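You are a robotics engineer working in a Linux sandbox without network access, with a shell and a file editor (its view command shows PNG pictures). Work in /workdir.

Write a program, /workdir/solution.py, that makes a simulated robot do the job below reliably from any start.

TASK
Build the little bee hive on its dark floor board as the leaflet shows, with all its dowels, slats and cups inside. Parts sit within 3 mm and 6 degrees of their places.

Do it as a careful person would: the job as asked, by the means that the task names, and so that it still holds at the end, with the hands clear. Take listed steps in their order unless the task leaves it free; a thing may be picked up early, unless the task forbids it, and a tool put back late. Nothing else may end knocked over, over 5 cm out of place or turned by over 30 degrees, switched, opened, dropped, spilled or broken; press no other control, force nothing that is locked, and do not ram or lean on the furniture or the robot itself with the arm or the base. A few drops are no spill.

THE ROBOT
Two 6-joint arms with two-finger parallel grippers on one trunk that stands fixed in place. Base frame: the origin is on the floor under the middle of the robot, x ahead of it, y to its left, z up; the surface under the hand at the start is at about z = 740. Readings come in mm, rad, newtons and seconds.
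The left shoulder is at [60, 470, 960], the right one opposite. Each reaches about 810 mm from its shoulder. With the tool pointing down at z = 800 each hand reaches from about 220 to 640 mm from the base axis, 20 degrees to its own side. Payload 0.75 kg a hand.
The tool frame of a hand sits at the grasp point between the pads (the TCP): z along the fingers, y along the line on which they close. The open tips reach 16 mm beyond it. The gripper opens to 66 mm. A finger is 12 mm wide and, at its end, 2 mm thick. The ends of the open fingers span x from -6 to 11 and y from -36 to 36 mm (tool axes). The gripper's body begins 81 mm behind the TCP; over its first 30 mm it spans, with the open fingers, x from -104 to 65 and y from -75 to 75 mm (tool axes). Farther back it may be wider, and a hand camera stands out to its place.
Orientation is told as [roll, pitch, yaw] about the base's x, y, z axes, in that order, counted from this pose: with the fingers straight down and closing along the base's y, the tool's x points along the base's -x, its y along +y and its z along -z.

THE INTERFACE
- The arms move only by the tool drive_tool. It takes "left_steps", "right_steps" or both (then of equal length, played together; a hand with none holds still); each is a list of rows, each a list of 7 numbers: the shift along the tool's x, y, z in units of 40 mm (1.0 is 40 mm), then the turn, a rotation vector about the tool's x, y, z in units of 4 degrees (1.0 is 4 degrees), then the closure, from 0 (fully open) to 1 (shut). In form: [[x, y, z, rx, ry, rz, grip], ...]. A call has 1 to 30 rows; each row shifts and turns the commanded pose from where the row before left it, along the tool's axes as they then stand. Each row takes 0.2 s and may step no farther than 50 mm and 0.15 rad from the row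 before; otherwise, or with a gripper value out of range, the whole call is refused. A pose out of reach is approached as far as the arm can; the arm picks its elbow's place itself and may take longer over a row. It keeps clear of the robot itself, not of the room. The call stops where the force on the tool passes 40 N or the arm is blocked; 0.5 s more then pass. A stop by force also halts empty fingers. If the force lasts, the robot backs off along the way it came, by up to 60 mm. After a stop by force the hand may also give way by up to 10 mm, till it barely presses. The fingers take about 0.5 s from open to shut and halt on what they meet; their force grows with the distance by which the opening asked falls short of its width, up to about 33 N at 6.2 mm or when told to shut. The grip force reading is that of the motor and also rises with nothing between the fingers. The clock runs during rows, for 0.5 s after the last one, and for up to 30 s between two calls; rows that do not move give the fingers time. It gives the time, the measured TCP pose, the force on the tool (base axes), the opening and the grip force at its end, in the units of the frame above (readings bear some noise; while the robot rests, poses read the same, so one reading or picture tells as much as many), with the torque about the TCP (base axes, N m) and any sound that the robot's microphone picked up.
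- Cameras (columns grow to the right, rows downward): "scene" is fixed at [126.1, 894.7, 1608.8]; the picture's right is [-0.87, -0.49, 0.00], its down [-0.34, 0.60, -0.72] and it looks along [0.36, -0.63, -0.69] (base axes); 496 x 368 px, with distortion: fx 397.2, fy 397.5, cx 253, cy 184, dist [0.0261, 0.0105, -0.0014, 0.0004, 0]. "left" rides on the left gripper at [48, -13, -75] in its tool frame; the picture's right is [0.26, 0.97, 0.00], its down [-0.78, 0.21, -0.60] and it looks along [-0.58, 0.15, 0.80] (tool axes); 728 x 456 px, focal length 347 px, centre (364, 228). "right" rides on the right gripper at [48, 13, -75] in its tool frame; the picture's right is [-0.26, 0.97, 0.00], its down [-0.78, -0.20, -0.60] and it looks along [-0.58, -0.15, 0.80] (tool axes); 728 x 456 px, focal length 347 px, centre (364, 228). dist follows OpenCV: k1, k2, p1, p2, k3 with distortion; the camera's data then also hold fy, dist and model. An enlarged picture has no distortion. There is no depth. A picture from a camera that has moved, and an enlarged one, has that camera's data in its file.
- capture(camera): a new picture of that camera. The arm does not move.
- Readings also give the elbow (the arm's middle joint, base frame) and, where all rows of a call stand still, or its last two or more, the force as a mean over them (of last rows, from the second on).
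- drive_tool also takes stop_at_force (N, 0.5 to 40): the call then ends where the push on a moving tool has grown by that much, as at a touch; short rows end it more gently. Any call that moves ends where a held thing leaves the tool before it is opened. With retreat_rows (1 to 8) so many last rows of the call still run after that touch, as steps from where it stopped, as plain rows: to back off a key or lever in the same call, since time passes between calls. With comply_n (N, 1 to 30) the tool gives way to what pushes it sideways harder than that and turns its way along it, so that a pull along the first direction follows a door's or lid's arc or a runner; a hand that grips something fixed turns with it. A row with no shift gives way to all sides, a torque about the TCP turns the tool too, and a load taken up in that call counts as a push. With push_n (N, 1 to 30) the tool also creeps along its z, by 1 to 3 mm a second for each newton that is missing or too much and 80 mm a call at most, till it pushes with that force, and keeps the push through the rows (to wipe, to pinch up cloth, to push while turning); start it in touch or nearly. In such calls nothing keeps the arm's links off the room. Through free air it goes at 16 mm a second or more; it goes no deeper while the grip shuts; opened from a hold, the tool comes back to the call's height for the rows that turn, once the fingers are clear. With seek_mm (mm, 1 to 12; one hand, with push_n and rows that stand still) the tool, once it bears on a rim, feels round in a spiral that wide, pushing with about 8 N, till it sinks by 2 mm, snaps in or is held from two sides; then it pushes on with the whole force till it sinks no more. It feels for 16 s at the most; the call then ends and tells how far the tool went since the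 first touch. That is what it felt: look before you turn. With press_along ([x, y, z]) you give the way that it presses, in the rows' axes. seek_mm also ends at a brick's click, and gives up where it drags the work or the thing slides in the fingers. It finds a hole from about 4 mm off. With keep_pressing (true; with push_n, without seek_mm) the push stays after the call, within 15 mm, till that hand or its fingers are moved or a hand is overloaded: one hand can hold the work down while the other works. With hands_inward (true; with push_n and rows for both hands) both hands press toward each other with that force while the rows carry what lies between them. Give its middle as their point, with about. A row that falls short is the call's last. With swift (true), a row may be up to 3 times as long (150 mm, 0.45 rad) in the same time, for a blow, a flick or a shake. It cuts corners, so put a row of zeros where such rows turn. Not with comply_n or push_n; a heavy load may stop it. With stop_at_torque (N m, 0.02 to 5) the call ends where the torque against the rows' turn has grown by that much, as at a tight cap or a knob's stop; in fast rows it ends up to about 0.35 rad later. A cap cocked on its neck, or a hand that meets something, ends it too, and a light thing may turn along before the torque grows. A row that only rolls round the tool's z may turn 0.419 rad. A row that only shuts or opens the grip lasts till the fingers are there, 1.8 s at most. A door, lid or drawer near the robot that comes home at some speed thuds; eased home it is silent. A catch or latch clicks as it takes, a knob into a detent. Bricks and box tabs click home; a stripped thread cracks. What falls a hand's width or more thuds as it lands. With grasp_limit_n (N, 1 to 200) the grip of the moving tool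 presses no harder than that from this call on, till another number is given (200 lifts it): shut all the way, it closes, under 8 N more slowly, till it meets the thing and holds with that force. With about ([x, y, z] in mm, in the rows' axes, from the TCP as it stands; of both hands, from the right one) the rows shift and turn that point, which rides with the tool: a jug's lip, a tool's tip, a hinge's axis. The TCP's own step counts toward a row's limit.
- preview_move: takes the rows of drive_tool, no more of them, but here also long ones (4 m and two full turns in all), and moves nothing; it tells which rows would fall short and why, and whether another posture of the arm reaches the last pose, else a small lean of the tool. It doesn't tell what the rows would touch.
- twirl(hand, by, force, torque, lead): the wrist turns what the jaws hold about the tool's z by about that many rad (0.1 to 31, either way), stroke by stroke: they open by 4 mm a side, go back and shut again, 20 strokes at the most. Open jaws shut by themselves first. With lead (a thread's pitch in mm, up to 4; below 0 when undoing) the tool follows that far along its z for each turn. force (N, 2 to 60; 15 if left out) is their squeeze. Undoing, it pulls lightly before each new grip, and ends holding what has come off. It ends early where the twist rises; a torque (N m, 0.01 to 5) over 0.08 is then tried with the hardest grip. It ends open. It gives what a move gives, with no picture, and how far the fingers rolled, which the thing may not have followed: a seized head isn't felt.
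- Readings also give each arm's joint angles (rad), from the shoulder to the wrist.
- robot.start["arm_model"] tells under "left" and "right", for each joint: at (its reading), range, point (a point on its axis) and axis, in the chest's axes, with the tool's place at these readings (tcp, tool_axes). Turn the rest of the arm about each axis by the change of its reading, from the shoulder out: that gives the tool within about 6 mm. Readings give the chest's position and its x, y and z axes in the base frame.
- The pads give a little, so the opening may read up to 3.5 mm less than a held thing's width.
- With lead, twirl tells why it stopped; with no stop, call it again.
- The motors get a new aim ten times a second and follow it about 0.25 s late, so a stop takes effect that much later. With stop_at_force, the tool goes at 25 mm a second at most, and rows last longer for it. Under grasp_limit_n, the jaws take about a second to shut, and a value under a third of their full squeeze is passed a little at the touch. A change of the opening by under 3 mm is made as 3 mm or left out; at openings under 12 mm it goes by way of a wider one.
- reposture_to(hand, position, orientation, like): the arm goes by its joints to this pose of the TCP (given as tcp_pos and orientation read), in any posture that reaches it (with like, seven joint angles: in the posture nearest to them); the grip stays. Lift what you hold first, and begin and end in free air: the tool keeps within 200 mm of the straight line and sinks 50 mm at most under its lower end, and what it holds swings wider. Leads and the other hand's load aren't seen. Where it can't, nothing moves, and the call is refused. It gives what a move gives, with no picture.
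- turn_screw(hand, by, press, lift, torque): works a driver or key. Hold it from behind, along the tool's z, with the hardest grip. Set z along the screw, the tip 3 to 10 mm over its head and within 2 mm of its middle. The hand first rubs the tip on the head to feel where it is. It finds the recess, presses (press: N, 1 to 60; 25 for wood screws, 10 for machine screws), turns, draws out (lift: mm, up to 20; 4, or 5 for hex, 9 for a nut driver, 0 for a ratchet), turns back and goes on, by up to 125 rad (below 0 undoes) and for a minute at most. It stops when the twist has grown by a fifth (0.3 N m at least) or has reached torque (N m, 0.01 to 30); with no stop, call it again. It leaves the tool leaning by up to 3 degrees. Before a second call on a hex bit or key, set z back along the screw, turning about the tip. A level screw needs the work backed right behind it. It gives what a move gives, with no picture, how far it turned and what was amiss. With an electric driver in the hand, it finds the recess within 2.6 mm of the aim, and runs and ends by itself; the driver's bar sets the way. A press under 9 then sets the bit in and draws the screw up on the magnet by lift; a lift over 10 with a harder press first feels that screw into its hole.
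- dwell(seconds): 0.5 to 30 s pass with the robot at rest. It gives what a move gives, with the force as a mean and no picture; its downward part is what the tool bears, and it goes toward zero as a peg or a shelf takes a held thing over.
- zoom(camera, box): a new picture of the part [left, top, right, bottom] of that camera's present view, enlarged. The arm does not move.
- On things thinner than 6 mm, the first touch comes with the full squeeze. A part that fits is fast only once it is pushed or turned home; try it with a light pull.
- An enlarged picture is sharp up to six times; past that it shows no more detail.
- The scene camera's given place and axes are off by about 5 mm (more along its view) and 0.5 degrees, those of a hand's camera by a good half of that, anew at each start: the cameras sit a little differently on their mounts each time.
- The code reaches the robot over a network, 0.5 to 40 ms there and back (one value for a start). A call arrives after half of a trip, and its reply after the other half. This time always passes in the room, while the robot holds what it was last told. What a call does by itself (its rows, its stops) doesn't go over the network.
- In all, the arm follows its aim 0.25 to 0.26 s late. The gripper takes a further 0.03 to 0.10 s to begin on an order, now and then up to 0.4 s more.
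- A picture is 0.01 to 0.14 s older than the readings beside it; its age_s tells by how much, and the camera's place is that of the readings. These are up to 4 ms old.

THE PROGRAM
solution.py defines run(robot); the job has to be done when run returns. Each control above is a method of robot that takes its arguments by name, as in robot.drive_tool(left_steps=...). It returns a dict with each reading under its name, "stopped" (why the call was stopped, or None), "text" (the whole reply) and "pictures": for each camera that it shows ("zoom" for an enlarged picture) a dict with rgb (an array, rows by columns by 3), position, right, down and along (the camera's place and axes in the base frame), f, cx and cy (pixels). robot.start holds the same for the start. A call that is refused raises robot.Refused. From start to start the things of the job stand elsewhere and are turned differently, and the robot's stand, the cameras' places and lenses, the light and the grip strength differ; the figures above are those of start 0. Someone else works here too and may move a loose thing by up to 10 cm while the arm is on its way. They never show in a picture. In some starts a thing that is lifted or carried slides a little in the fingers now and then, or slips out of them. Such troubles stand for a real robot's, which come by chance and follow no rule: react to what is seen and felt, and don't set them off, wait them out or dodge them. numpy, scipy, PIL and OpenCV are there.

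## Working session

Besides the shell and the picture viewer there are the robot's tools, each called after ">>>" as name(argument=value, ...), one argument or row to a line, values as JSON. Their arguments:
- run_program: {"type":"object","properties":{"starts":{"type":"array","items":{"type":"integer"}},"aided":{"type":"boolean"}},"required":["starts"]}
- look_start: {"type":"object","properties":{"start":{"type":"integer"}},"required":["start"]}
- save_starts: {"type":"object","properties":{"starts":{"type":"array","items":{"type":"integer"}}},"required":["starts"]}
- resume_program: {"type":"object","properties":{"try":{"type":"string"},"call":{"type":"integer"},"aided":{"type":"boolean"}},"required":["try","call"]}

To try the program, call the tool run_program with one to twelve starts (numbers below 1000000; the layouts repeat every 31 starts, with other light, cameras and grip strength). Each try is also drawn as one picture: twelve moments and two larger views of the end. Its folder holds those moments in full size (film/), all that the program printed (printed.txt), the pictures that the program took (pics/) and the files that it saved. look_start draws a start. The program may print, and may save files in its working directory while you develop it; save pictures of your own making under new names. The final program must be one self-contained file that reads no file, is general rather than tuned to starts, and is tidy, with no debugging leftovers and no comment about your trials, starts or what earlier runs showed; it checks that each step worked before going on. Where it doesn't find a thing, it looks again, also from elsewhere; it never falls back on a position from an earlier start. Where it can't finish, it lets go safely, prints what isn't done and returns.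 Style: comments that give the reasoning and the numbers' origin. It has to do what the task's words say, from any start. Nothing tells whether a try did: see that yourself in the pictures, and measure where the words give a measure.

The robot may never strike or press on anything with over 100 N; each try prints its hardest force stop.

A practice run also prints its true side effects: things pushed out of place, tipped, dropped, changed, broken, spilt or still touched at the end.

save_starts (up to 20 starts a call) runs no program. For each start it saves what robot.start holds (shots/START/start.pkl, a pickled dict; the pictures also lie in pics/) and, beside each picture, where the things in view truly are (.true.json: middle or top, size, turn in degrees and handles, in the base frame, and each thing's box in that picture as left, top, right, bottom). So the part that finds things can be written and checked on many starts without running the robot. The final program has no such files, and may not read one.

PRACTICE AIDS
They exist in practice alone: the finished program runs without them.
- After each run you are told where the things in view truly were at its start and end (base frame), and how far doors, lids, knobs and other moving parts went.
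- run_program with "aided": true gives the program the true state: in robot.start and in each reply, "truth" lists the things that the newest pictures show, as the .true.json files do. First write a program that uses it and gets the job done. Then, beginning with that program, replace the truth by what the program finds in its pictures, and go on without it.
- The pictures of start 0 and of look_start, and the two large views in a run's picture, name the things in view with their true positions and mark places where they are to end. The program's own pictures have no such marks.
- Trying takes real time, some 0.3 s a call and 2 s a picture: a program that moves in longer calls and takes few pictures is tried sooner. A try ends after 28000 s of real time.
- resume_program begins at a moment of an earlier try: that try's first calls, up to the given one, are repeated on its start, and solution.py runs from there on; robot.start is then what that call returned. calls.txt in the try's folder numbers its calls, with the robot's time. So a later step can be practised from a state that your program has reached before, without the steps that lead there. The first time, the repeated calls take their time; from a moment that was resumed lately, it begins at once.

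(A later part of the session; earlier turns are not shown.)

```bash
cd /workdir && cat src/c_vision.py && cat tools/kin.py tools/build.py
```

```text
# ---------------------------------------------------------------------------------------------
# Seeing: the edges of the parts' shapes are fitted to the edges in pictures
# ---------------------------------------------------------------------------------------------

class View:
    """A picture without distortion and the pose of its camera (axes: right, down, along)."""

    def __init__(self, picture, T=None):
        self.rgb, self.f = picture["rgb"], picture["f"]
        self.centre = np.array([picture["cx"], picture["cy"]]) - 0.5
        self.size = np.array(self.rgb.shape[1::-1])
        axes = np.stack([picture[k] for k in ("right", "down", "along")], 1)
        self.told = pose(Rotation.from_matrix(axes).as_matrix(), picture["position"])
        self.T = self.told if T is None else T
        self.smooth = cv2.GaussianBlur(self.rgb.astype(np.float32), (0, 0), 0.8)
        self.robot = np.zeros(self.rgb.shape[:2], np.uint8)     # where the robot is in the way

    @property
    def eye(self):
        return self.T[:3, 3]

    def project(self, points):
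        local = (points - self.eye) @ self.T[:3, :3]
        depth = np.maximum(local[..., 2], 1e-3)
        return local[..., :2] * (self.f / depth)[..., None] + self.centre, depth

    def onto(self, uv, z):
        """Where the rays through pixels meet the level z."""
        xy = (np.asarray(uv, float) - self.centre) / self.f
        ray = np.concatenate([xy, np.ones(xy.shape[:-1] + (1,))], -1) @ self.T[:3, :3].T
        return self.eye + ray * ((z - self.eye[2]) / np.minimum(ray[..., 2], -1e-3))[..., None]

    def free(self, uv, border=3):
        """Which pixels lie in the picture and not behind the robot."""
        inside = ((uv > border) & (uv < self.size - 1 - border)).all(-1)
        ij = np.clip(uv, 0, self.size - 1).astype(int)
        return inside & (self.robot[ij[..., 1], ij[..., 0]] == 0)

    def colours(self, uv, image=None):
        image = self.smooth if image is None else image
        flat = uv.reshape(-1, uv.shape[-2], 2).astype(np.float32)
        found = cv2.remap(image, flat, None, cv2.INTER_LINEAR, borderMode=cv2.BORDER_REPLICATE)
        return found.reshape(uv.shape[:-1] + image.shape[2:])

    def paint_robot(self, points, margin):
        """Marks the convex hull of these points, grown by so many pixels, as robot."""
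        uv, depth = self.project(points)
        uv = uv[depth > 5]
        if len(uv) > 2:
            hull = cv2.convexHull(np.clip(uv, -2e4, 2e4).astype(np.int32))
            cv2.fillConvexPoly(self.robot, hull, 1)
            cv2.polylines(self.robot, [hull], True, 1, max(1, int(2 * margin)))


def contrast(a, b):
    """How much two colours differ.  A change of hue counts more than one of brightness alone,
    which wood grain and shadows make too."""
    mean = (a + b) / 2 + 20
    step = b - a
    size2 = (mean * mean).sum(-1)
    bright2 = (step * mean).sum(-1) ** 2 / size2
    return np.sqrt((bright2 + 6 * np.maximum((step * step).sum(-1) - bright2, 0)) / size2)


class Edges:
    """The points of a part's edges that a view should show, some pixels apart."""

    def __init__(self, view, part, others, step=6.0):
        self.view, self.part = view, part
        back = inv(part.T)
        local, tangent, marks, small = part.shape.edges(apply(back, view.eye))
        points, tangent = apply(part.T, local), tangent @ part.T[:3, :3].T
        uv, depth = view.project(points)
        way = view.project(points + 0.1 * tangent)[0] - uv
        length = norm(way, axis=1) + 1e-9
        # Small features are sampled twice as closely as long edges.
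        run = np.cumsum(np.minimum(10 * length * np.where(small, 2, 1) / step, 1))
        keep = (np.diff(np.floor(run), prepend=0) > 0) & view.free(uv) & (depth > 20)
        keep = np.flatnonzero(keep & (length > 0.015 * view.f / depth))     # not seen end on
        for other in {part, *others}:
            if len(keep):
                back = inv(other.T)
                keep = keep[~other.shape.hides(apply(back, points[keep]), apply(back, view.eye))]
        self.local, self.uv, self.depth, self.marks = local[keep], uv[keep], depth[keep], marks[keep]
        self.way = way[keep] / length[keep, None]
        self.normal = self.way[:, ::-1] * [1, -1]

    def search(self, reach):
        """Finds the three clearest steps of colour within reach pixels across each point."""
        offsets = np.arange(-reach - 4, reach + 5, dtype=float)
        across = self.uv[:, None] + offsets[:, None] * self.normal[:, None]
        profile = sum(self.view.colours(across + k * self.way[:, None]) for k in (-1.5, 0, 1.5)) / 3
        step = contrast(profile[:, :-2], profile[:, 2:])
        # A true edge is a sharp peak; grain and shadows are broad slopes.
        sharp = step[:, 3:-3] - 0.7 * np.minimum(step[:, :-6], step[:, 6:])
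        left, mid, right = step[:, 2:-4], step[:, 3:-3], step[:, 4:-2]
        peak = (mid >= left) & (mid > right) & self.view.free(across[:, 4:-4], 1)
        fine = offsets[4:-4] + 0.5 * (right - left) / np.maximum(2 * mid - left - right, 1e-6)
        self.strength = sharp ** 2 / (sharp ** 2 + 0.05 ** 2) * (sharp > 0)
        clear = np.where(peak, self.strength + 0.3 * np.minimum(sharp, 1), 0)
        best = np.argsort(-clear, axis=1)[:, :4]
        self.clear = np.take_along_axis(clear, best, 1)
        self.found = np.where(self.clear > 0, np.take_along_axis(fine, best, 1), 0)

    def offset(self, T):
        """How far across its edge each point has moved if the part stands at T."""
        return ((self.view.project(apply(T, self.local))[0] - self.uv) * self.normal).sum(-1)

    def slope(self, T):
        """The points, and the change of their offsets for a shift of 1 mm along x, y and z."""
        points = apply(T, self.local)
        uv, depth = self.view.project(points)
        along = -((uv - self.view.centre) * self.normal).sum(1)
        return points, np.c_[self.normal * self.view.f, along] / depth[:, None] @ self.view.T[:3, :3].T

    def noise(self):
        """Pixels: blur, and 0.15 mm for rounded edges and paint."""
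        return np.hypot(0.6, 0.15 * self.view.f / self.depth)

    def hits(self):
        """For each point, from 0 to 1, how clearly an edge lies right there."""
        near = np.exp(-0.5 * (self.found / (1.6 * self.noise()[:, None])) ** 2)
        return (np.minimum(self.clear, 1) * near).max(1)


class Fit:
    """Moves groups of parts till their edges lie on those in the views.

    A group is (parts, pivot, six standard deviations in base axes); a part may be in several
    groups.  The parts in others only hide things.
    """

    def __init__(self, views, groups, others=(), guesses=0):
        self.views, self.groups = views, groups
        self.parts = list(dict.fromkeys(p for g in groups for p in g[0]))
        self.others = list(dict.fromkeys([*self.parts, *others]))
        self.home = {p: p.T for p in self.parts}
        self.sigma = np.maximum(np.concatenate([g[2] for g in groups]), 1e-7)
        self.x = np.zeros(len(self.sigma))
        self.covariance = np.diag(self.sigma ** 2)
        self.edges = []
        if guesses:
            self.guess(guesses)
        for scale in (0.5 if guesses else 1.0, 0.2):
            self.refine(scale)
        self.look(3)

    def poses(self, x):
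        found = dict(self.home)
        for k, (parts, pivot, _) in reversed(list(enumerate(self.groups))):
            move = twist(x[..., 6 * k:6 * k + 6], pivot)
            for p in parts:
                found[p] = move @ found[p]
        return found

    def look(self, reach=None, step=6.0):
        for part, T in self.poses(self.x).items():
            part.T = T
        self.edges = [Edges(v, p, self.others, step) for v in self.views for p in self.parts]
        self.edges = [e for e in self.edges if len(e.uv)]
        for e in self.edges if reach else ():
            e.search(reach)

    def jacobian(self, e, T):
        points, slope = e.slope(T)
        J = np.zeros((len(points), len(self.x)))
        for k, (parts, pivot, _) in enumerate(self.groups):
            if e.part in parts:
                J[:, 6 * k:6 * k + 6] = np.c_[slope, np.cross(points - pivot, slope)]
        return J * self.sigma

    def doubt(self, e):
        """How many pixels the edges may be off, by the standard deviations."""
        return np.percentile(norm(self.jacobian(e, e.part.T), axis=1), 80)

    def refine(self, scale):
        self.look()
        widths = [np.clip(scale * self.doubt(e), 1.5, 12) for e in self.edges]
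        for e, width in zip(self.edges, widths):
            e.search(int(2.5 * width + 1))
        for cooling in (1, 1, 0.7, 0.5, 0.35, 0.25, 0.15, 0.1, 0):
            H, g = np.eye(len(self.x)), -self.x / self.sigma
            poses = self.poses(self.x)
            for e, width in zip(self.edges, widths):
                noise = e.noise()
                miss = e.found - e.offset(poses[e.part])[:, None]
                belief = e.clear * np.exp(-0.5 * (miss / np.hypot(cooling * width, 1.3 * noise)[:, None]) ** 2)
                belief /= belief.sum(1, keepdims=True) + 0.25
                J = self.jacobian(e, poses[e.part])
                # Neighbouring points err alike, so about four of them count as one.
                worth = 0.25 / noise ** 2
                H += J.T @ (J * (worth * belief.sum(1))[:, None])
                g += J.T @ (worth * (belief * miss).sum(1))
            self.x = self.x + np.linalg.solve(H, g) * self.sigma
        self.covariance = inv(H) * np.outer(self.sigma, self.sigma)

    def guess(self, count):
        """Starts from the best of many random poses, for when edges may be mistaken for others."""
        self.look(step=14)
        if not self.edges:
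            return
        reach = int(np.clip(3 * max(map(self.doubt, self.edges)), 6, 90))
        J = np.vstack([self.jacobian(e, e.part.T) for e in self.edges]).astype(np.float32)
        for e in self.edges:
            e.search(reach)
        strength = np.vstack([e.strength for e in self.edges]).astype(np.float32)
        rng = np.random.default_rng(0)
        rows = np.arange(len(J))
        z = rng.normal(0, 1.2, (count, len(self.x)))
        for blur, jitter in ((reach / 12, 0.4), (reach / 20, 0.2), (reach / 40, 0.08), (0, 0)):
            blur = max(blur, 0.8)
            soft = cv2.GaussianBlur(cv2.dilate(strength, np.ones((1, 1 + 2 * int(blur / 2)))), (0, 1), blur)
            soft -= soft.mean(1, keepdims=True)
            column = np.clip(z.astype(np.float32) @ J.T + reach + 0.5, 0, 2 * reach).astype(int)
            score = soft[rows, column].sum(1) - 0.004 * len(J) * (z ** 2).sum(1) / 3
            best = z[np.argsort(-score)[:count // 40]]
            z = np.repeat(best, 20, axis=0)
            z[len(z) // 20:] += rng.normal(0, 1, z[len(z) // 20:].shape) * jitter
            z[:len(best)] = best
        self.x = best[0] * self.sigma

    def quality(self, part=None, marks=False):
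        """The share of expected edge points that were found, and how many were expected."""
        hits = [e.hits()[e.marks] if marks else e.hits() for e in self.edges if part in (None, e.part)]
        hits = np.concatenate(hits or [[]])
        return hits.sum() / max(len(hits), 1), len(hits)


# The gripper in its tool frame, measured in pictures of it; y counts from the fingertip's face.
TIP_X, TIP_Z = 2.9, 16.0            # the middle of a fingertip's edge, which is 9.5 mm long
FINGER_WEDGE = np.array([(-1.9, 0.2, 16), (7.6, 0.2, 16), (7.6, 2.9, 16), (-1.9, 2.9, 16), (18.5, 4, -36),
                         (18.5, 24, -36), (-20.5, 5, -36), (-20.5, 24, -36)])
FINGER_ROOT = np.array([(x, y, z) for x, z in ((18, -36), (26, -42), (29.5, -50), (27, -58), (20, -75),
                                                (-20, -36), (-28, -54), (-24, -75)) for y in (4.5, 26)])


def nominal_mount(hand):
    """The hand camera's pose in the tool frame, as told."""
    s = SIDE[hand]
    return pose(rot(2, rad(90 + 14.85 * s)) @ rot(0, rad(-36.65)), (48.3, 12.6 * s, -74.9))


def finger_outline(gap):
    s = Shape()
    for k in (-1, 1):
        y = gap / 2 + 0.2
        s.line((-1.9, k * y, 16), (7.6, k * y, 16), mark=True)
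        s.line((-1.9, k * y, 16), (-19.7, k * (y + 4.9), -34))
        s.line((7.6, k * (y + 2.9), 16), (13.9, k * (y + 15.2), -14))
    return s


def paint_fingers(view, tool, gap, margin):
    for k, piece in itertools.product((-1, 1), (FINGER_WEDGE, FINGER_ROOT)):
        view.paint_robot(apply(tool, (piece + [0, gap / 2, 0]) * [1, k, 1]), margin)

import numpy as np, pickle
from scipy.spatial.transform import Rotation as Rot
R0=np.diag([-1.,1,-1]); SIDE={'left':-1,'right':1}
def Rz(a): c,s=np.cos(a),np.sin(a); return np.array([[c,-s,0],[s,c,0],[0,0,1.]])
def Ry(a): c,s=np.cos(a),np.sin(a); return np.array([[c,0,s],[0,1,0],[-s,0,c]])
def Rx(a): c,s=np.cos(a),np.sin(a); return np.array([[1,0,0],[0,c,-s],[0,s,c]])
def H(R=np.eye(3),p=(0,0,0)):
    T=np.eye(4);T[:3,:3]=R;T[:3,3]=p;return T
inv=np.linalg.inv
def fk(h,q):
    s=SIDE[h]; R=Rz(s*q[0])@Ry(q[1]); p=np.array([60,-470.*s,960])+R@[59.55,0,300]
    R=R@Ry(q[2]); p=p+R@[0,0,300.]; R=R@Rz(s*q[3])@Ry(q[4])@Rz(s*q[5]); return H(R,p+R@[0,0,199.7])
def ik(h,T):
    s=SIDE[h]; w=T[:3,3]-199.7*T[:3,2]-[60,-470.*s,960]; a=np.arctan2(w[1],w[0]); r=np.hypot(*w[:2]); d=np.linalg.norm(w)
    L=np.hypot(59.55,300); o=np.arctan2(59.55,300); c=(d*d-L*L-9e4)/(600*L)
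    if abs(c)>1: return None
    e=np.arccos(c); q2=np.arctan2(r,w[2])-np.arctan2(300*np.sin(e),L+300*np.cos(e))-o; q3=e+o
    M=(Rz(a)@Ry(q2+q3)).T@T[:3,:3]
    return np.array([s*a,q2,q3,s*np.arctan2(M[1,2],M[0,2]),np.arccos(M[2,2]),s*np.arctan2(M[2,1],-M[2,0])])
def read(r,h): return H(Rot.from_euler('xyz',r[h+'_orientation']).as_matrix()@R0,r[h+'_tcp_pos'])
def joints(r,h): return np.delete(r[h+'_joint angles'],2)
def toolR(az,tilt): return Rz(np.radians(az))@Ry(-np.radians(tilt))@R0
def repost(robot,h,T):
    q=ik(h,T)
    return robot.reposture_to(hand=h,position=list(map(float,T[:3,3])),orientation=list(map(float,Rot.from_matrix(T[:3,:3]@R0).as_euler('xyz'))),like=list(map(float,np.insert(q,2,0))))
def strip(r): return {k:v for k,v in r.items() if k!='pictures'}
def lookat(h,X,az,tilt,dist,up=0.3):
    R=toolR(az,tilt); s=SIDE[h]
    al=np.array([-.58,-.15*s,.8]); dn=np.array([-.78,-.2*s,-.6]); v=al-up*dn; v/=np.linalg.norm(v)
    return H(R,np.array(X)-R@(np.array([48,13*s,-75])+dist*v))
import glob,sys
src=''.join(open(f).read() for f in sorted(glob.glob('/workdir/src/[a-z]_*.py')))
open('/workdir/tools/hive.py','w').write(src)
```

```bash
cd /workdir && cat tools/dev.py tools/pshapes.py tools/tourfit.py tools/armfit.py tools/dbg.py tools/mont.py solution.py; cat shots/0/*scene*.true.json | head -c 2500; ls shots/0
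```

```text
import sys,time,json,pickle; sys.path.insert(0,'/workdir/tools')
from meas import *
import hive as hv, dbg, shapefit
def truth(s):
    T={}
    for c in ['scene','left','right']:
        for t in json.load(open(f'/workdir/shots/{s}/pics/000_{c}.true.json'))['things']: T[(t['name'],tuple(t['centre']))]=t
    out=[]
    for (n,c),t in T.items():
        k={'nest box':'nest','brood box':'brood','honey box':'honey','hive lid':'lid','hive dowel':'dowel','entrance plate':'plate','bamboo slat':'slat','feeder cup':'cup','vent bung':'bung'}[n]
        P=hv.upright(c[0],c[1],t['foot_top_z'][0],np.radians(t['yaw']+90))
        if k=='nest': P=P@hv.shift(5)
        if k=='plate': P=P@hv.shift(7.5)
        if k in hv.SHAPES: out.append(hv.Part(k,P))
    return out
def getmount(s,h):
    d=pickle.load(open(f'/workdir/shots/{s}/start.pkl','rb'))
    pt=hv.Part('lid',inv(hv.nominal_mount(h))); pt.shape=hv.finger_outline(d[h+'_finger_gap'])
    hv.Fit([hv.View(d['pictures'][h],np.eye(4))],[([pt],np.zeros(3),hv.spread([2,2,5],.25))],guesses=3000)
    return inv(pt.T)
def camfit(v,parts,sig,others=(),own=None,guesses=6000,pivot=None):
    home=[p.T for p in parts]; pivot=v.eye if pivot is None else pivot
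    groups=[(parts,pivot,sig)]+[([p],p.at,own) for p in parts if own is not None]
    f=hv.Fit([v],groups,others,guesses); f.im=dbg.draw(f,v); f.q=f.quality()
    W=inv(hv.twist(f.x[:6],pivot)); f.rel={p:W@p.T for p in parts}; f.cam=W@v.T
    for p,T in zip(parts,home): p.T=T
    return f
def aspic(v,T): return setpose(dict(rgb=v.rgb,f=v.f,cx=v.centre[0]+.5,cy=v.centre[1]+.5),T)
import hive as hv, numpy as np
from hive import Shape
P=dict(hr=5.4,fh=30.,fx0=-110.,fx1=95.,fy=100.,hx=-45.,hy=70.,bhx=-45.,o=80.,i=60.,ny=36.,nw=6.5,nx=70.5,
 hf=12.,sx=-12.,sy=28.,sr=15.,sd=5.,lx0=42.,lx1=52.,ly=45.,
 l0=8.,l1=23.,ba=42.,bb=58.,bl=70.,lr=7.,lo=80.,bt=39.,
 tx=40.,ty=87.,thx=20.,thy0=-1.,thy1=34.,thy2=69.,thr=5.4,tsy0=-72.,tsy1=-32.,tsx=3.,
 gi=13.7,go=25.7,gm=20.7,gx=-86.,gx2=-90.,gz=30.,gz0=0.,er=5.,ez=22.)
def box(p,h,hx,notched=False):
    s=Shape(); o,i=p['o'],p['i']; s.wires(-o,o,-o,o,0,h)
    for k in(-1,1): s.bulk(i*k,o*k,-o,o,0,h); s.bulk(-o,o,i*k,o*k,0,h)
    wall=[(i,-i)]
    for y in (-p['ny'],0,p['ny']) if notched else (): wall+=[(i,y-p['nw']),(p['nx'],y-p['nw']),(p['nx'],y+p['nw']),(i,y+p['nw'])]
    wall.append((i,i)); s.outline(wall+[(-x,-y) for x,y in wall],h)
    if hx is not None:
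        for k in(-1,1): s.circle((hx,k*p['hy'],h),p['hr'],mark=True)
        s.rect(-i,i,-i,i,0)
    return s
def floor(p):
    s=Shape().block(p['fx0'],p['fx1'],-p['fy'],p['fy'],0,p['fh'])
    for k in(-1,1): s.circle((-45,k*p['hy'],p['fh']),p['hr'],mark=True)
    return s
def nest(p):
    s=box(p,60,p['hx'],True)
    for k in(-1,1): s.block(p['gx2'],p['gx'],k*p['gi'],k*p['go'],p['gz0'],p['gz'],mark=True); s.bulk(p['gx'],-80,k*p['gm'],k*p['go'],p['gz0'],p['gz']); s.rect(p['gx'],-80,k*p['gm'],k*p['go'],p['gz'],True)
    s.circle((-80,0,p['ez']),p['er'],True,0); return s
def brood(p): return box(p,50,p['bhx'])
def honey(p):
    s=box(p,45,None); s.bulk(-60,60,-60,60,0,p['hf']); s.rect(p['lx0'],p['lx1'],-p['ly'],p['ly'],p['hf'],True)
    for k in(-1,1): s.circle((p['sx'],k*p['sy'],p['hf']),p['sr'],True)
    return s
def lid(p):
    o=p['lo']; s=Shape().block(-o,o,-o,o,p['l0'],p['l1'])
    for k in(-1,1): s.block(k*p['ba'],k*p['bb'],-p['bl'],p['bl'],p['l1'],p['bt'],mark=True)
    s.circle((0,0,p['l1']),p['lr'],True); return s
def tray(p):
    s=Shape().block(-p['tx'],p['tx'],-p['ty'],p['ty'],0,18)
    for k in(-1,1):
        for y in('thy0','thy1','thy2'): s.circle((k*p['thx'],p[y],18),p['thr'],True)
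    s.rect(-p['tsx'],p['tsx'],p['tsy0'],p['tsy1'],18,True); return s
B=dict(floor=floor,nest=nest,brood=brood,honey=honey,lid=lid,tray=tray)
import sys; sys.path.insert(0,'/workdir/tools')
from dev import *; from pshapes import *
hv.SHAPES.update({k:b(P) for k,b in B.items()})
TRAY={0:(370,315),1:(365,325),3:(420,210),5:(365,275)}
items=[]; worlds={}
for s in (0,1,3,5):
    log,extra,sz=pickle.load(open(f'/workdir/runs/007_start{s}/log.pkl','rb')); W={p.kind:p for p in truth(s)}
    W['tray']=hv.Part('tray',hv.upright(*TRAY[s],740)); W['floor']=hv.Part('floor',hv.upright(TRAY[s][0]+135,TRAY[s][1]-210,740))
    M={h:getmount(s,h) for h in SIDE}; its=[]
    for i,(h,T,r,p) in enumerate(log):
        tool=getpose(p)@inv(hv.nominal_mount(h)); v=hv.View(p,tool@M[h]); hv.paint_fingers(v,tool,66,4); its.append(dict(s=s,h=h,T=T,r=r,v=v,tool=tool,M=M[h],ok=False))
    # place floor and tray from views fixed on the boxes
    est={'floor':[],'tray':[]}
    for it in its:
        v=it['v']; f=camfit(v,[W[k] for k in('nest','brood','honey')],hv.spread(7,2.5),W.values(),own=hv.spread([.4,.4,0],[0,0,.3]))
        if f.q[0]>.8 and f.q[1]>350:
            old=v.T; v.T=f.cam
            for k in est:
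                T0=W[k].T; g=hv.Fit([v],[([W[k]],W[k].at,hv.spread([8,8,.5],[.1,.1,.5]))],W.values(),2000); q=g.quality()
                if q[0]>.6 and q[1]>100: est[k].append([*W[k].at[:2],hv.yaw_of(W[k].T)])
                W[k].T=T0
            v.T=old
    for k in est:
        m=np.median(est[k],0); W[k].T=hv.upright(m[0],m[1],740,m[2]); print(s,k,len(est[k]),m)
    for rnd in range(2):
        rel={k:[] for k in W}
        for it in its:
            v=it['v']; f=camfit(v,list(W.values()),hv.spread(7,2.5) if not it['ok'] else hv.spread(1,.3),own=hv.spread([.7,.7,0],[0,0,.4]),guesses=0 if it['ok'] else 8000); it['q']=f.q
            if f.q[0]>.65 and f.q[1]>150:
                it['ok']=True; v.T=f.cam
                for k in W:
                    if f.quality(W[k])[1]>80: rel[k].append([*f.rel[W[k]][:2,3],hv.wrap(hv.yaw_of(f.rel[W[k]])-hv.yaw_of(W[k].T))])
        for k in W:
            if rel[k]: m=np.median(rel[k],0); W[k].T=hv.upright(m[0],m[1],740,m[2]+hv.yaw_of(W[k].T))
    print(s,sum(it['ok'] for it in its),len(its),np.round(np.percentile([it['q'][0] for it in its],[0,10,50,90]),2))
    items+=its; worlds[s]=W
names=[k for k in P if k not in('gz0','bt')]
for rnd in range(5):
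    Hs=np.eye(len(names))*1.; gs=np.zeros(len(names))
    for W in worlds.values():
        for k,p in W.items(): p.shape=B[k](P)
    cache={}
    def cb(k):
        def b(q):
            key=(k,tuple(q.values()))
            if key not in cache: cache[key]=B[k](q)
            return cache[key]
        return b
    for it in items[rnd%2::2]:
        if not it['ok']: continue
        W=worlds[it['s']]; home={p:p.T for p in W.values()}; v=it['v']; parts=list(W.values())
        f=hv.Fit([v],[(parts,v.eye,hv.spread(1,.3))]+[([p],p.at,hv.spread([.5,.5,0],[0,0,.2])) for p in parts])
        a,b=shapefit.normal_eq(f,{p:cb(k) for k,p in W.items()},P,names); Hs+=a; gs+=b
        for p in home: p.T=home[p]
    d=np.linalg.solve(Hs,gs)
    for k,nm in enumerate(names): P[nm]+=np.clip(d[k],-1.5,1.5)
    print(rnd,' '.join(f'{k}={v:.2f}' for k,v in P.items()) if rnd>2 else '')
for it in items:
    if it['ok']:
        W=worlds[it['s']]; f=camfit(it['v'],list(W.values()),hv.spread(2,.5),guesses=0); it['cam']=f.cam; it['cov']=f.covariance; it['q']=f.q; it['eye']=it['v'].eye
    del it['v']
pickle.dump((items,{s:{k:p.T for k,p in W.items()} for s,W in worlds.items()},P),open('/workdir/view/tour.pkl','wb'))
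import sys; sys.path.insert(0,'/workdir/tools')
from dev import *
items,worlds,P=pickle.load(open('/workdir/view/tour.pkl','rb'))
items=[it for it in items if it['ok'] and it['q'][0]>.7]
def chain(h,q):
    s=SIDE[h]; p0=np.array([60,-470.*s,960]); R1=Rz(s*q[0]); R2=R1@Ry(q[1]); p1=p0+R2@[59.55,0,300]; R3=R2@Ry(q[2]); p2=p1+R3@[0,0,300.]
    R4=R3@Rz(s*q[3]); R5=R4@Ry(q[4]); R6=R5@Rz(s*q[5])
    ax=[s*R1[:,2],R2[:,1],R3[:,1],s*R4[:,2],R5[:,1],s*R6[:,2]]; pt=[p0,p0,p1,p2,p2,p2]
    masses=[(1,.8,p0+R2@[12,0,206]),(2,.32,p1+R3@[0,0,105]),(3,.41,p1+R3@[0,0,250]),(4,.12,p2+R5@[0,0,40]),(5,.65,p2+R6@[-10,0,70])]
    tau=np.array([sum(np.cross(c-pt[j],[0,0,-9.81e-3*m])@ax[j] for k,m,c in masses if k>=j) for j in range(6)])
    return np.array(ax),np.array(pt),tau
for it in items:
    h=it['h']; it['true']=it['cam']@inv(it['M']); it['read']=read(it['r'],h); it['qr']=ik(h,it['read']); it['qt']=ik(h,it['true']); it['qc']=ik(h,it['T']); it['qtold']=ik(h,it['tool'])
    it['tau']=chain(h,it['qr'])[2]
items=[it for it in items if it['qt'] is not None]
import numpy as np, cv2
def draw(fit,view,scale=1):
    im=view.rgb[:,:,::-1].copy()
    im[view.robot>0]=im[view.robot>0]*.7+np.array([60,0,0])
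    if scale!=1: im=cv2.resize(im,None,fx=scale,fy=scale,interpolation=cv2.INTER_CUBIC)
    for e in fit.edges:
        if e.view is view:
            for (u,v),h in zip(e.uv,e.hits()):
                cv2.circle(im,(int(((u+.5)*scale-.5)*16),int(((v+.5)*scale-.5)*16)),14,(0,255,0) if h>.4 else (255,0,255),-1,cv2.LINE_AA,4)
    return im
import sys, cv2, numpy as np
def mont(files, out, cols=2, scale=1.0, label=True):
    ims=[]
    for f in files:
        im=cv2.imread(f) if isinstance(f,str) else f
        if scale!=1: im=cv2.resize(im,None,fx=scale,fy=scale,interpolation=cv2.INTER_AREA if scale<1 else cv2.INTER_CUBIC)
        im=im.copy()
        if label and isinstance(f,str): cv2.putText(im,'/'.join(f.split('/')[-3::2])[-30:],(3,12),0,0.4,(0,255,255),1)
        ims.append(im)
    h=max(i.shape[0] for i in ims); w=max(i.shape[1] for i in ims)
    rows=(len(ims)+cols-1)//cols
    M=np.zeros((rows*h,cols*w,3),np.uint8)
    for k,i in enumerate(ims):
        r,c=divmod(k,cols); M[r*h:r*h+i.shape[0],c*w:c*w+i.shape[1]]=i
    cv2.imwrite(out,M)
if __name__=='__main__':
    mont(sys.argv[4:],sys.argv[1],int(sys.argv[2]),float(sys.argv[3]))
import sys,os,json; sys.path.insert(0,'/workdir/tools')
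from kin import *
from cam import proj
import time
FLOOR={0:(495,110),1:(490,120),3:(545,0),5:(490,65)}
def run(robot):
    log=[]; t0=time.time(); s=int(os.getcwd().split('start')[-1]); rng=np.random.default_rng(s)
    tr={}
    for c in ['scene','left','right']:
        for t in json.load(open(f'/workdir/shots/{s}/pics/000_{c}.true.json'))['things']: tr[t['name']]=np.array(t['centre'])
    fl=np.array([*FLOOR[s],760.])
    sc=robot.start['pictures']['scene']
    def zs(X,w):
        u,v=proj(sc,X); return robot.zoom(camera='scene',box=[int(u-w/2),int(v-w*.371),int(u+w/2),int(v+w*.371)])['pictures']['zoom']
    extra=[]
    repost(robot,'right',H(toolR(-20,0),[300,-560,1050]))
    if s==0:
        X=np.array([450,450,1050.]); v=X-sc['position']; v/=np.linalg.norm(v); z=np.cross([0,0,1],v); z/=np.linalg.norm(z)
        for x in (v,np.cross(z,v)):
            T=H(np.stack([x,np.cross(z,x),z],1),X)
            r=repost(robot,'left',T)
            for g in (0,1):
                r=robot.drive_tool(left_steps=[[0,0,0,0,0,0,g]]*2)
                extra.append((strip(r),zs(X-70*z,150),zs(X-20*z,83),robot.capture(camera='left')['pictures']['left']))
            robot.drive_tool(left_steps=[[0,0,0,0,0,0,0]])
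        for g in (.2,.4,.6,.7,.8,.9,1,0):
            r=robot.drive_tool(left_steps=[[0,0,0,0,0,0,g]]); extra.append((strip(r),robot.capture(camera='left')['pictures']['left']))
    for h in ('left','right'):
        n=0
        while n<34:
            X=[fl,tr['nest box'],tr['brood box'] if n%2 else fl][n%3] if h=='left' else [fl,tr['honey box'],tr['hive lid'] if n%2 else fl][n%3]
            a0=np.degrees(np.arctan2(X[1]+470*SIDE[h],X[0]-60))
            T=lookat(h,X+rng.normal(0,20,3)*[1,1,0],a0+rng.uniform(-1,1)*(50 if n%4 else 130),rng.uniform(-15,45),rng.uniform(190,330),.3)
            q=ik(h,T)
            if q is None or T[2,3]<870 or q[2]<.4 or abs(q[5])>2.8 or not .2<q[4]<2.1 or abs(q[3])>2.5: continue
            if (T@[-104,0,-100,1])[2]<880 or (T@[-104,0,-100,1])[0]>720: continue
            try: r=repost(robot,h,T)
            except robot.Refused as e: print('refused',e); n+=1; continue
            r=robot.dwell(seconds=.5)
            log.append((h,T,strip(r),robot.capture(camera=h)['pictures'][h])); n+=1
            if n%8==0:
                for d in (1,-1):
                    T2=fk(h,q+d*np.array([.06,-.04,.04,.1,.1,.1])); repost(robot,h,T2); repost(robot,h,T)
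                    r=robot.dwell(seconds=.5)
                    log.append((h,T,strip(r),robot.capture(camera=h)['pictures'][h]))
        repost(robot,h,H(toolR(-20*SIDE[h],0),[300,-560*SIDE[h],1050]))
    sz=[zs(X,140) for X in (fl,tr['nest box'],tr['honey box'],tr['hive lid'],tr['bamboo slat'])]
    pickle.dump((log,extra,sz),open('log.pkl','wb'))
    print(time.time()-t0)
pics
start.pklcat: 'shots/0/*scene*.true.json': No such file or directory
```

View /workdir/start0/pics/000_scene.png

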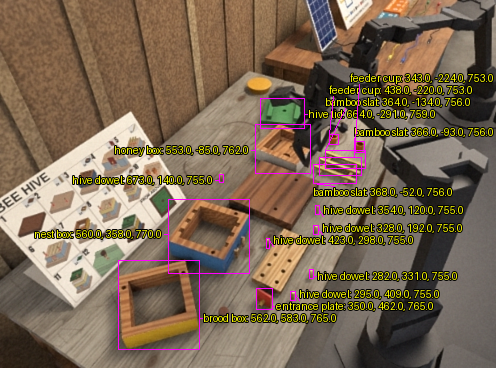

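```bash
cd /workdir && ls runs/*/pics | head -150 | tr '\n' ' '; cat shots/0/pics/000_scene.true.json | head -c 1500; python3 -c "
import pickle
d=pickle.load(open('shots/0/start.pkl','rb'))
print(d.keys()); print(d['pictures']['scene'].keys()); print(d['text'][:1500])"
```

```text
runs/002_start1/pics: 000_left.json 000_left.png 000_right.json 000_right.png 000_scene.json 000_scene.png  runs/003_start0/pics: 000_left.json 000_left.png 000_right.json 000_right.png 000_scene.json 000_scene.png 001_zoom.json 001_zoom.png 002_zoom.json 002_zoom.png 003_zoom.json 003_zoom.png 004_zoom.json 004_zoom.png 005_zoom.json 005_zoom.png 006_zoom.json 006_zoom.png 007_zoom.json 007_zoom.png 008_zoom.json 008_zoom.png 009_zoom.json 009_zoom.png 010_zoom.json 010_zoom.png 011_zoom.json 011_zoom.png 012_zoom.json 012_zoom.png 013_zoom.json 013_zoom.png  runs/004_start0/pics: 000_left.json 000_left.png 000_right.json 000_right.png 000_scene.json 000_scene.png 053_left.json 053_left.png 054_zoom.json 054_zoom.png 055_zoom.json 055_zoom.png  runs/004_start1/pics: 000_left.json 000_left.png 000_right.json 000_right.png 000_scene.json 000_scene.png 053_left.json 053_left.png 054_zoom.json 054_zoom.png 055_zoom.json 055_zoom.png  runs/004_start2/pics: 000_left.json 000_left.png 000_right.json 000_right.png 000_scene.json 000_scene.png 053_left.json 053_left.png 054_zoom.json 054_zoom.png 055_zoom.json 055_zoom.png  runs/004_start3/pics: 000_left.json 000_left.png 000_right.json 000_right.png 000_scene.json 000_scene.png 053_left.json 053_left.png 054_zoom.json 054_zoom.png 055_zoom.json 055_zoom.png  runs/005_start0/pics: 000_left.json 000_left.png 000_right.json 000_right.png 000_scene.json 000_scene.png 002_right.json 002_right.png 004_left.json 004_left.png 005_zoom.json 005_zoom.png 007_left.json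 007_left.png 008_zoom.json 008_zoom.png 011_left.json 011_left.png 012_zoom.json 012_zoom.png 014_left.json 014_left.png 015_zoom.json 015_zoom.png 018_left.json 018_left.png 019_zoom.json 019_zoom.png 021_left.json 021_left.png 022_zoom.json 022_zoom.png 024_left.json 024_left.png 025_zoom.json 025_zoom.png 028_left.json 028_left.png 030_right.json 030_right.png 031_zoom.json 031_zoom.png 033_right.json 033_right.png 034_zoom.json 034_zoom.png 036_right.json 036_right.png 037_zoom.json 037_zoom.png  {"time_s": 0.0, "things": [{"name": "nest box", "centre": [560.0, 358.0, 770.0], "size": [160.0, 170.0, 60.0], "yaw": -83.0, "tilt": 0, "foot_top_z": [740.0, 800.0], "box": [168, 199, 249, 273]}, {"name": "brood box", "centre": [562.0, 583.0, 765.0], "size": [160.0, 160.0, 50.0], "yaw": 46.0, "tilt": 0, "foot_top_z": [740.0, 790.0], "box": [118, 260, 199, 349]}, {"name": "honey box", "centre": [553.0, -85.0, 762.0], "size": [160.0, 160.0, 45.0], "yaw": -94.0, "tilt": 0, "foot_top_z": [740.0, 785.0], "box": [255, 124, 310, 173]}, {"name": "hive lid", "centre": [664.0, -291.0, 759.0], "size": [160.0, 160.0, 39.0], "yaw": 109.0, "tilt": 0, "foot_top_z": [740.0, 779.0], "box": [260, 98, 304, 128]}, {"name": "hive dowel", "centre": [295.0, 409.0, 755.0], "size": [10.0, 10.0, 30.0], "yaw": 66.0, "tilt": 0, "foot_top_z": [740.0, 770.0], "box": [290, 291, 295, 300]}, {"name": "hive dowel", "centre": [354.0, 120.0, 755.0], "size": [10.0, 10.0, 30.0], "yaw": -124.0, "tilt": 0, "foot_top_z": [740.0, 770.0], "box": [315, 205, 319, 214]}, {"name": "hive dowel", "centre": [282.0, 331.0, 755.0], "size": [10.0, 10.0, 30.0], "yaw": 144.0, "tilt": 0, "foot_top_z": [740.0, 770.0], "box": [309, 269, 313, 278]}, {"name": "hive dowel", "centre": [328.0, 192.0, 755.0], "size": [10.0, 10.0, 30.0],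 "yaw": 146.0, "tilt": 0, "foot_top_z": [740.0, 770.0], "box": [313, 225, 318, 234]}, {"name": "hive dowel", "centre": [673.0, 140.0, 755.0], "size": [10.0, 10.0, 30.0], "yaw": 144.0, "tilt": 0, "foot_top_zdict_keys(['stopped', 'text', 'clock', 'left_tcp_pos', 'left_orientation', 'left_wrist_force', 'left_torque', 'left_finger_gap', 'left_finger_force', 'left_joint angles', 'left_elbow', 'right_tcp_pos', 'right_orientation', 'right_wrist_force', 'right_torque', 'right_finger_gap', 'right_finger_force', 'right_joint angles', 'right_elbow', 'chest position', 'chest axes', 'pictures', 'arm_model'])
dict_keys(['position', 'right', 'down', 'along', 'f', 'cx', 'cy', 'fy', 'dist', 'model', 'age_s', 'rgb'])
clock: 0.0
left_tcp_pos: [354.1, 222.7, 1037.2]
left_orientation: [0.012, 0.016, -0.004]
left_wrist_force: [0.3, 0.8, 0.4]
left_torque: [0.04, -0.03, -0.01]
left_finger_gap: 66.0
left_finger_force: 0.1
left_joint angles: [0.698, 0.098, 0.0, 1.525, 0.002, 1.539, 0.695]
left_elbow: [127.9, 413.0, 1253.0]
right_tcp_pos: [345.5, -65.4, 1017.2]
right_orientation: [-0.017, 0.014, 0.006]
right_wrist_force: [-0.4, 0.0, 0.4]
right_torque: [0.03, -0.02, 0.0]
right_finger_gap: 66.0
right_finger_force: 0.1
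right_joint angles: [0.956, 0.522, 0.0, 0.962, 0.002, 1.681, 0.949]
right_elbow: [176.2, -306.1, 1191.0]
chest position: [0.2, -0.0, 960.0]
chest axes: [[1.0, -0.0004, 0.0], [0.0004, 1.0, 0.0], [0.0, 0.0, 1.0]]
```

View /workdir/view/b.png

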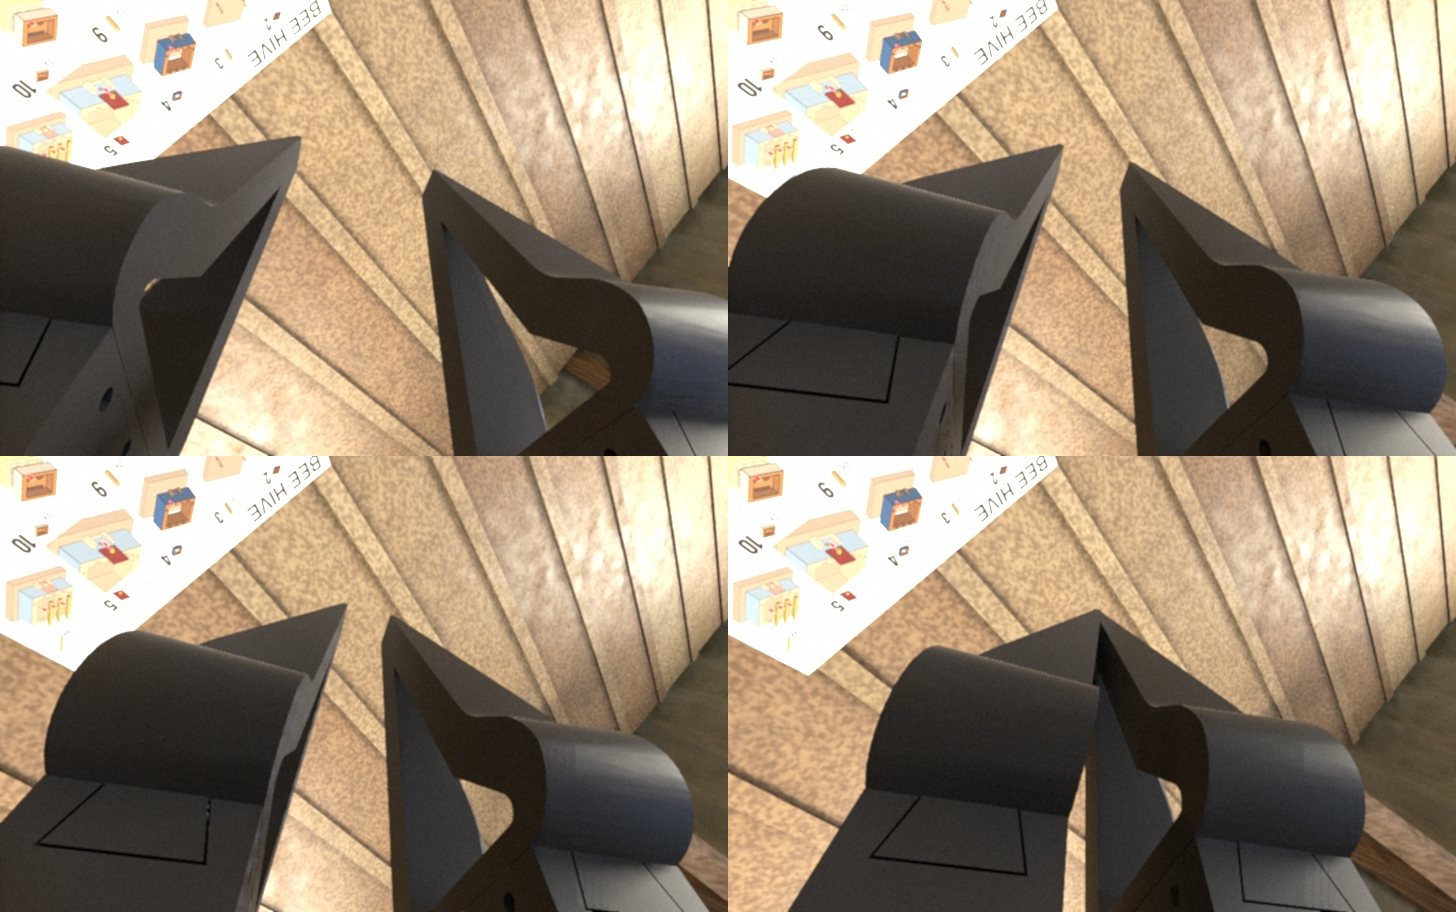

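```bash
cd /workdir && python3 tools/mont.py view/a.png 2 1 runs/005_start0/pics/0{05,08,12,15,19,22}_zoom.png && python3 tools/mont.py view/c.png 2 1 runs/005_start0/pics/0{25,31,34,37}_zoom.png runs/005_start0/pics/0{28_left,33_right}.png
```

```text
(no output)
```

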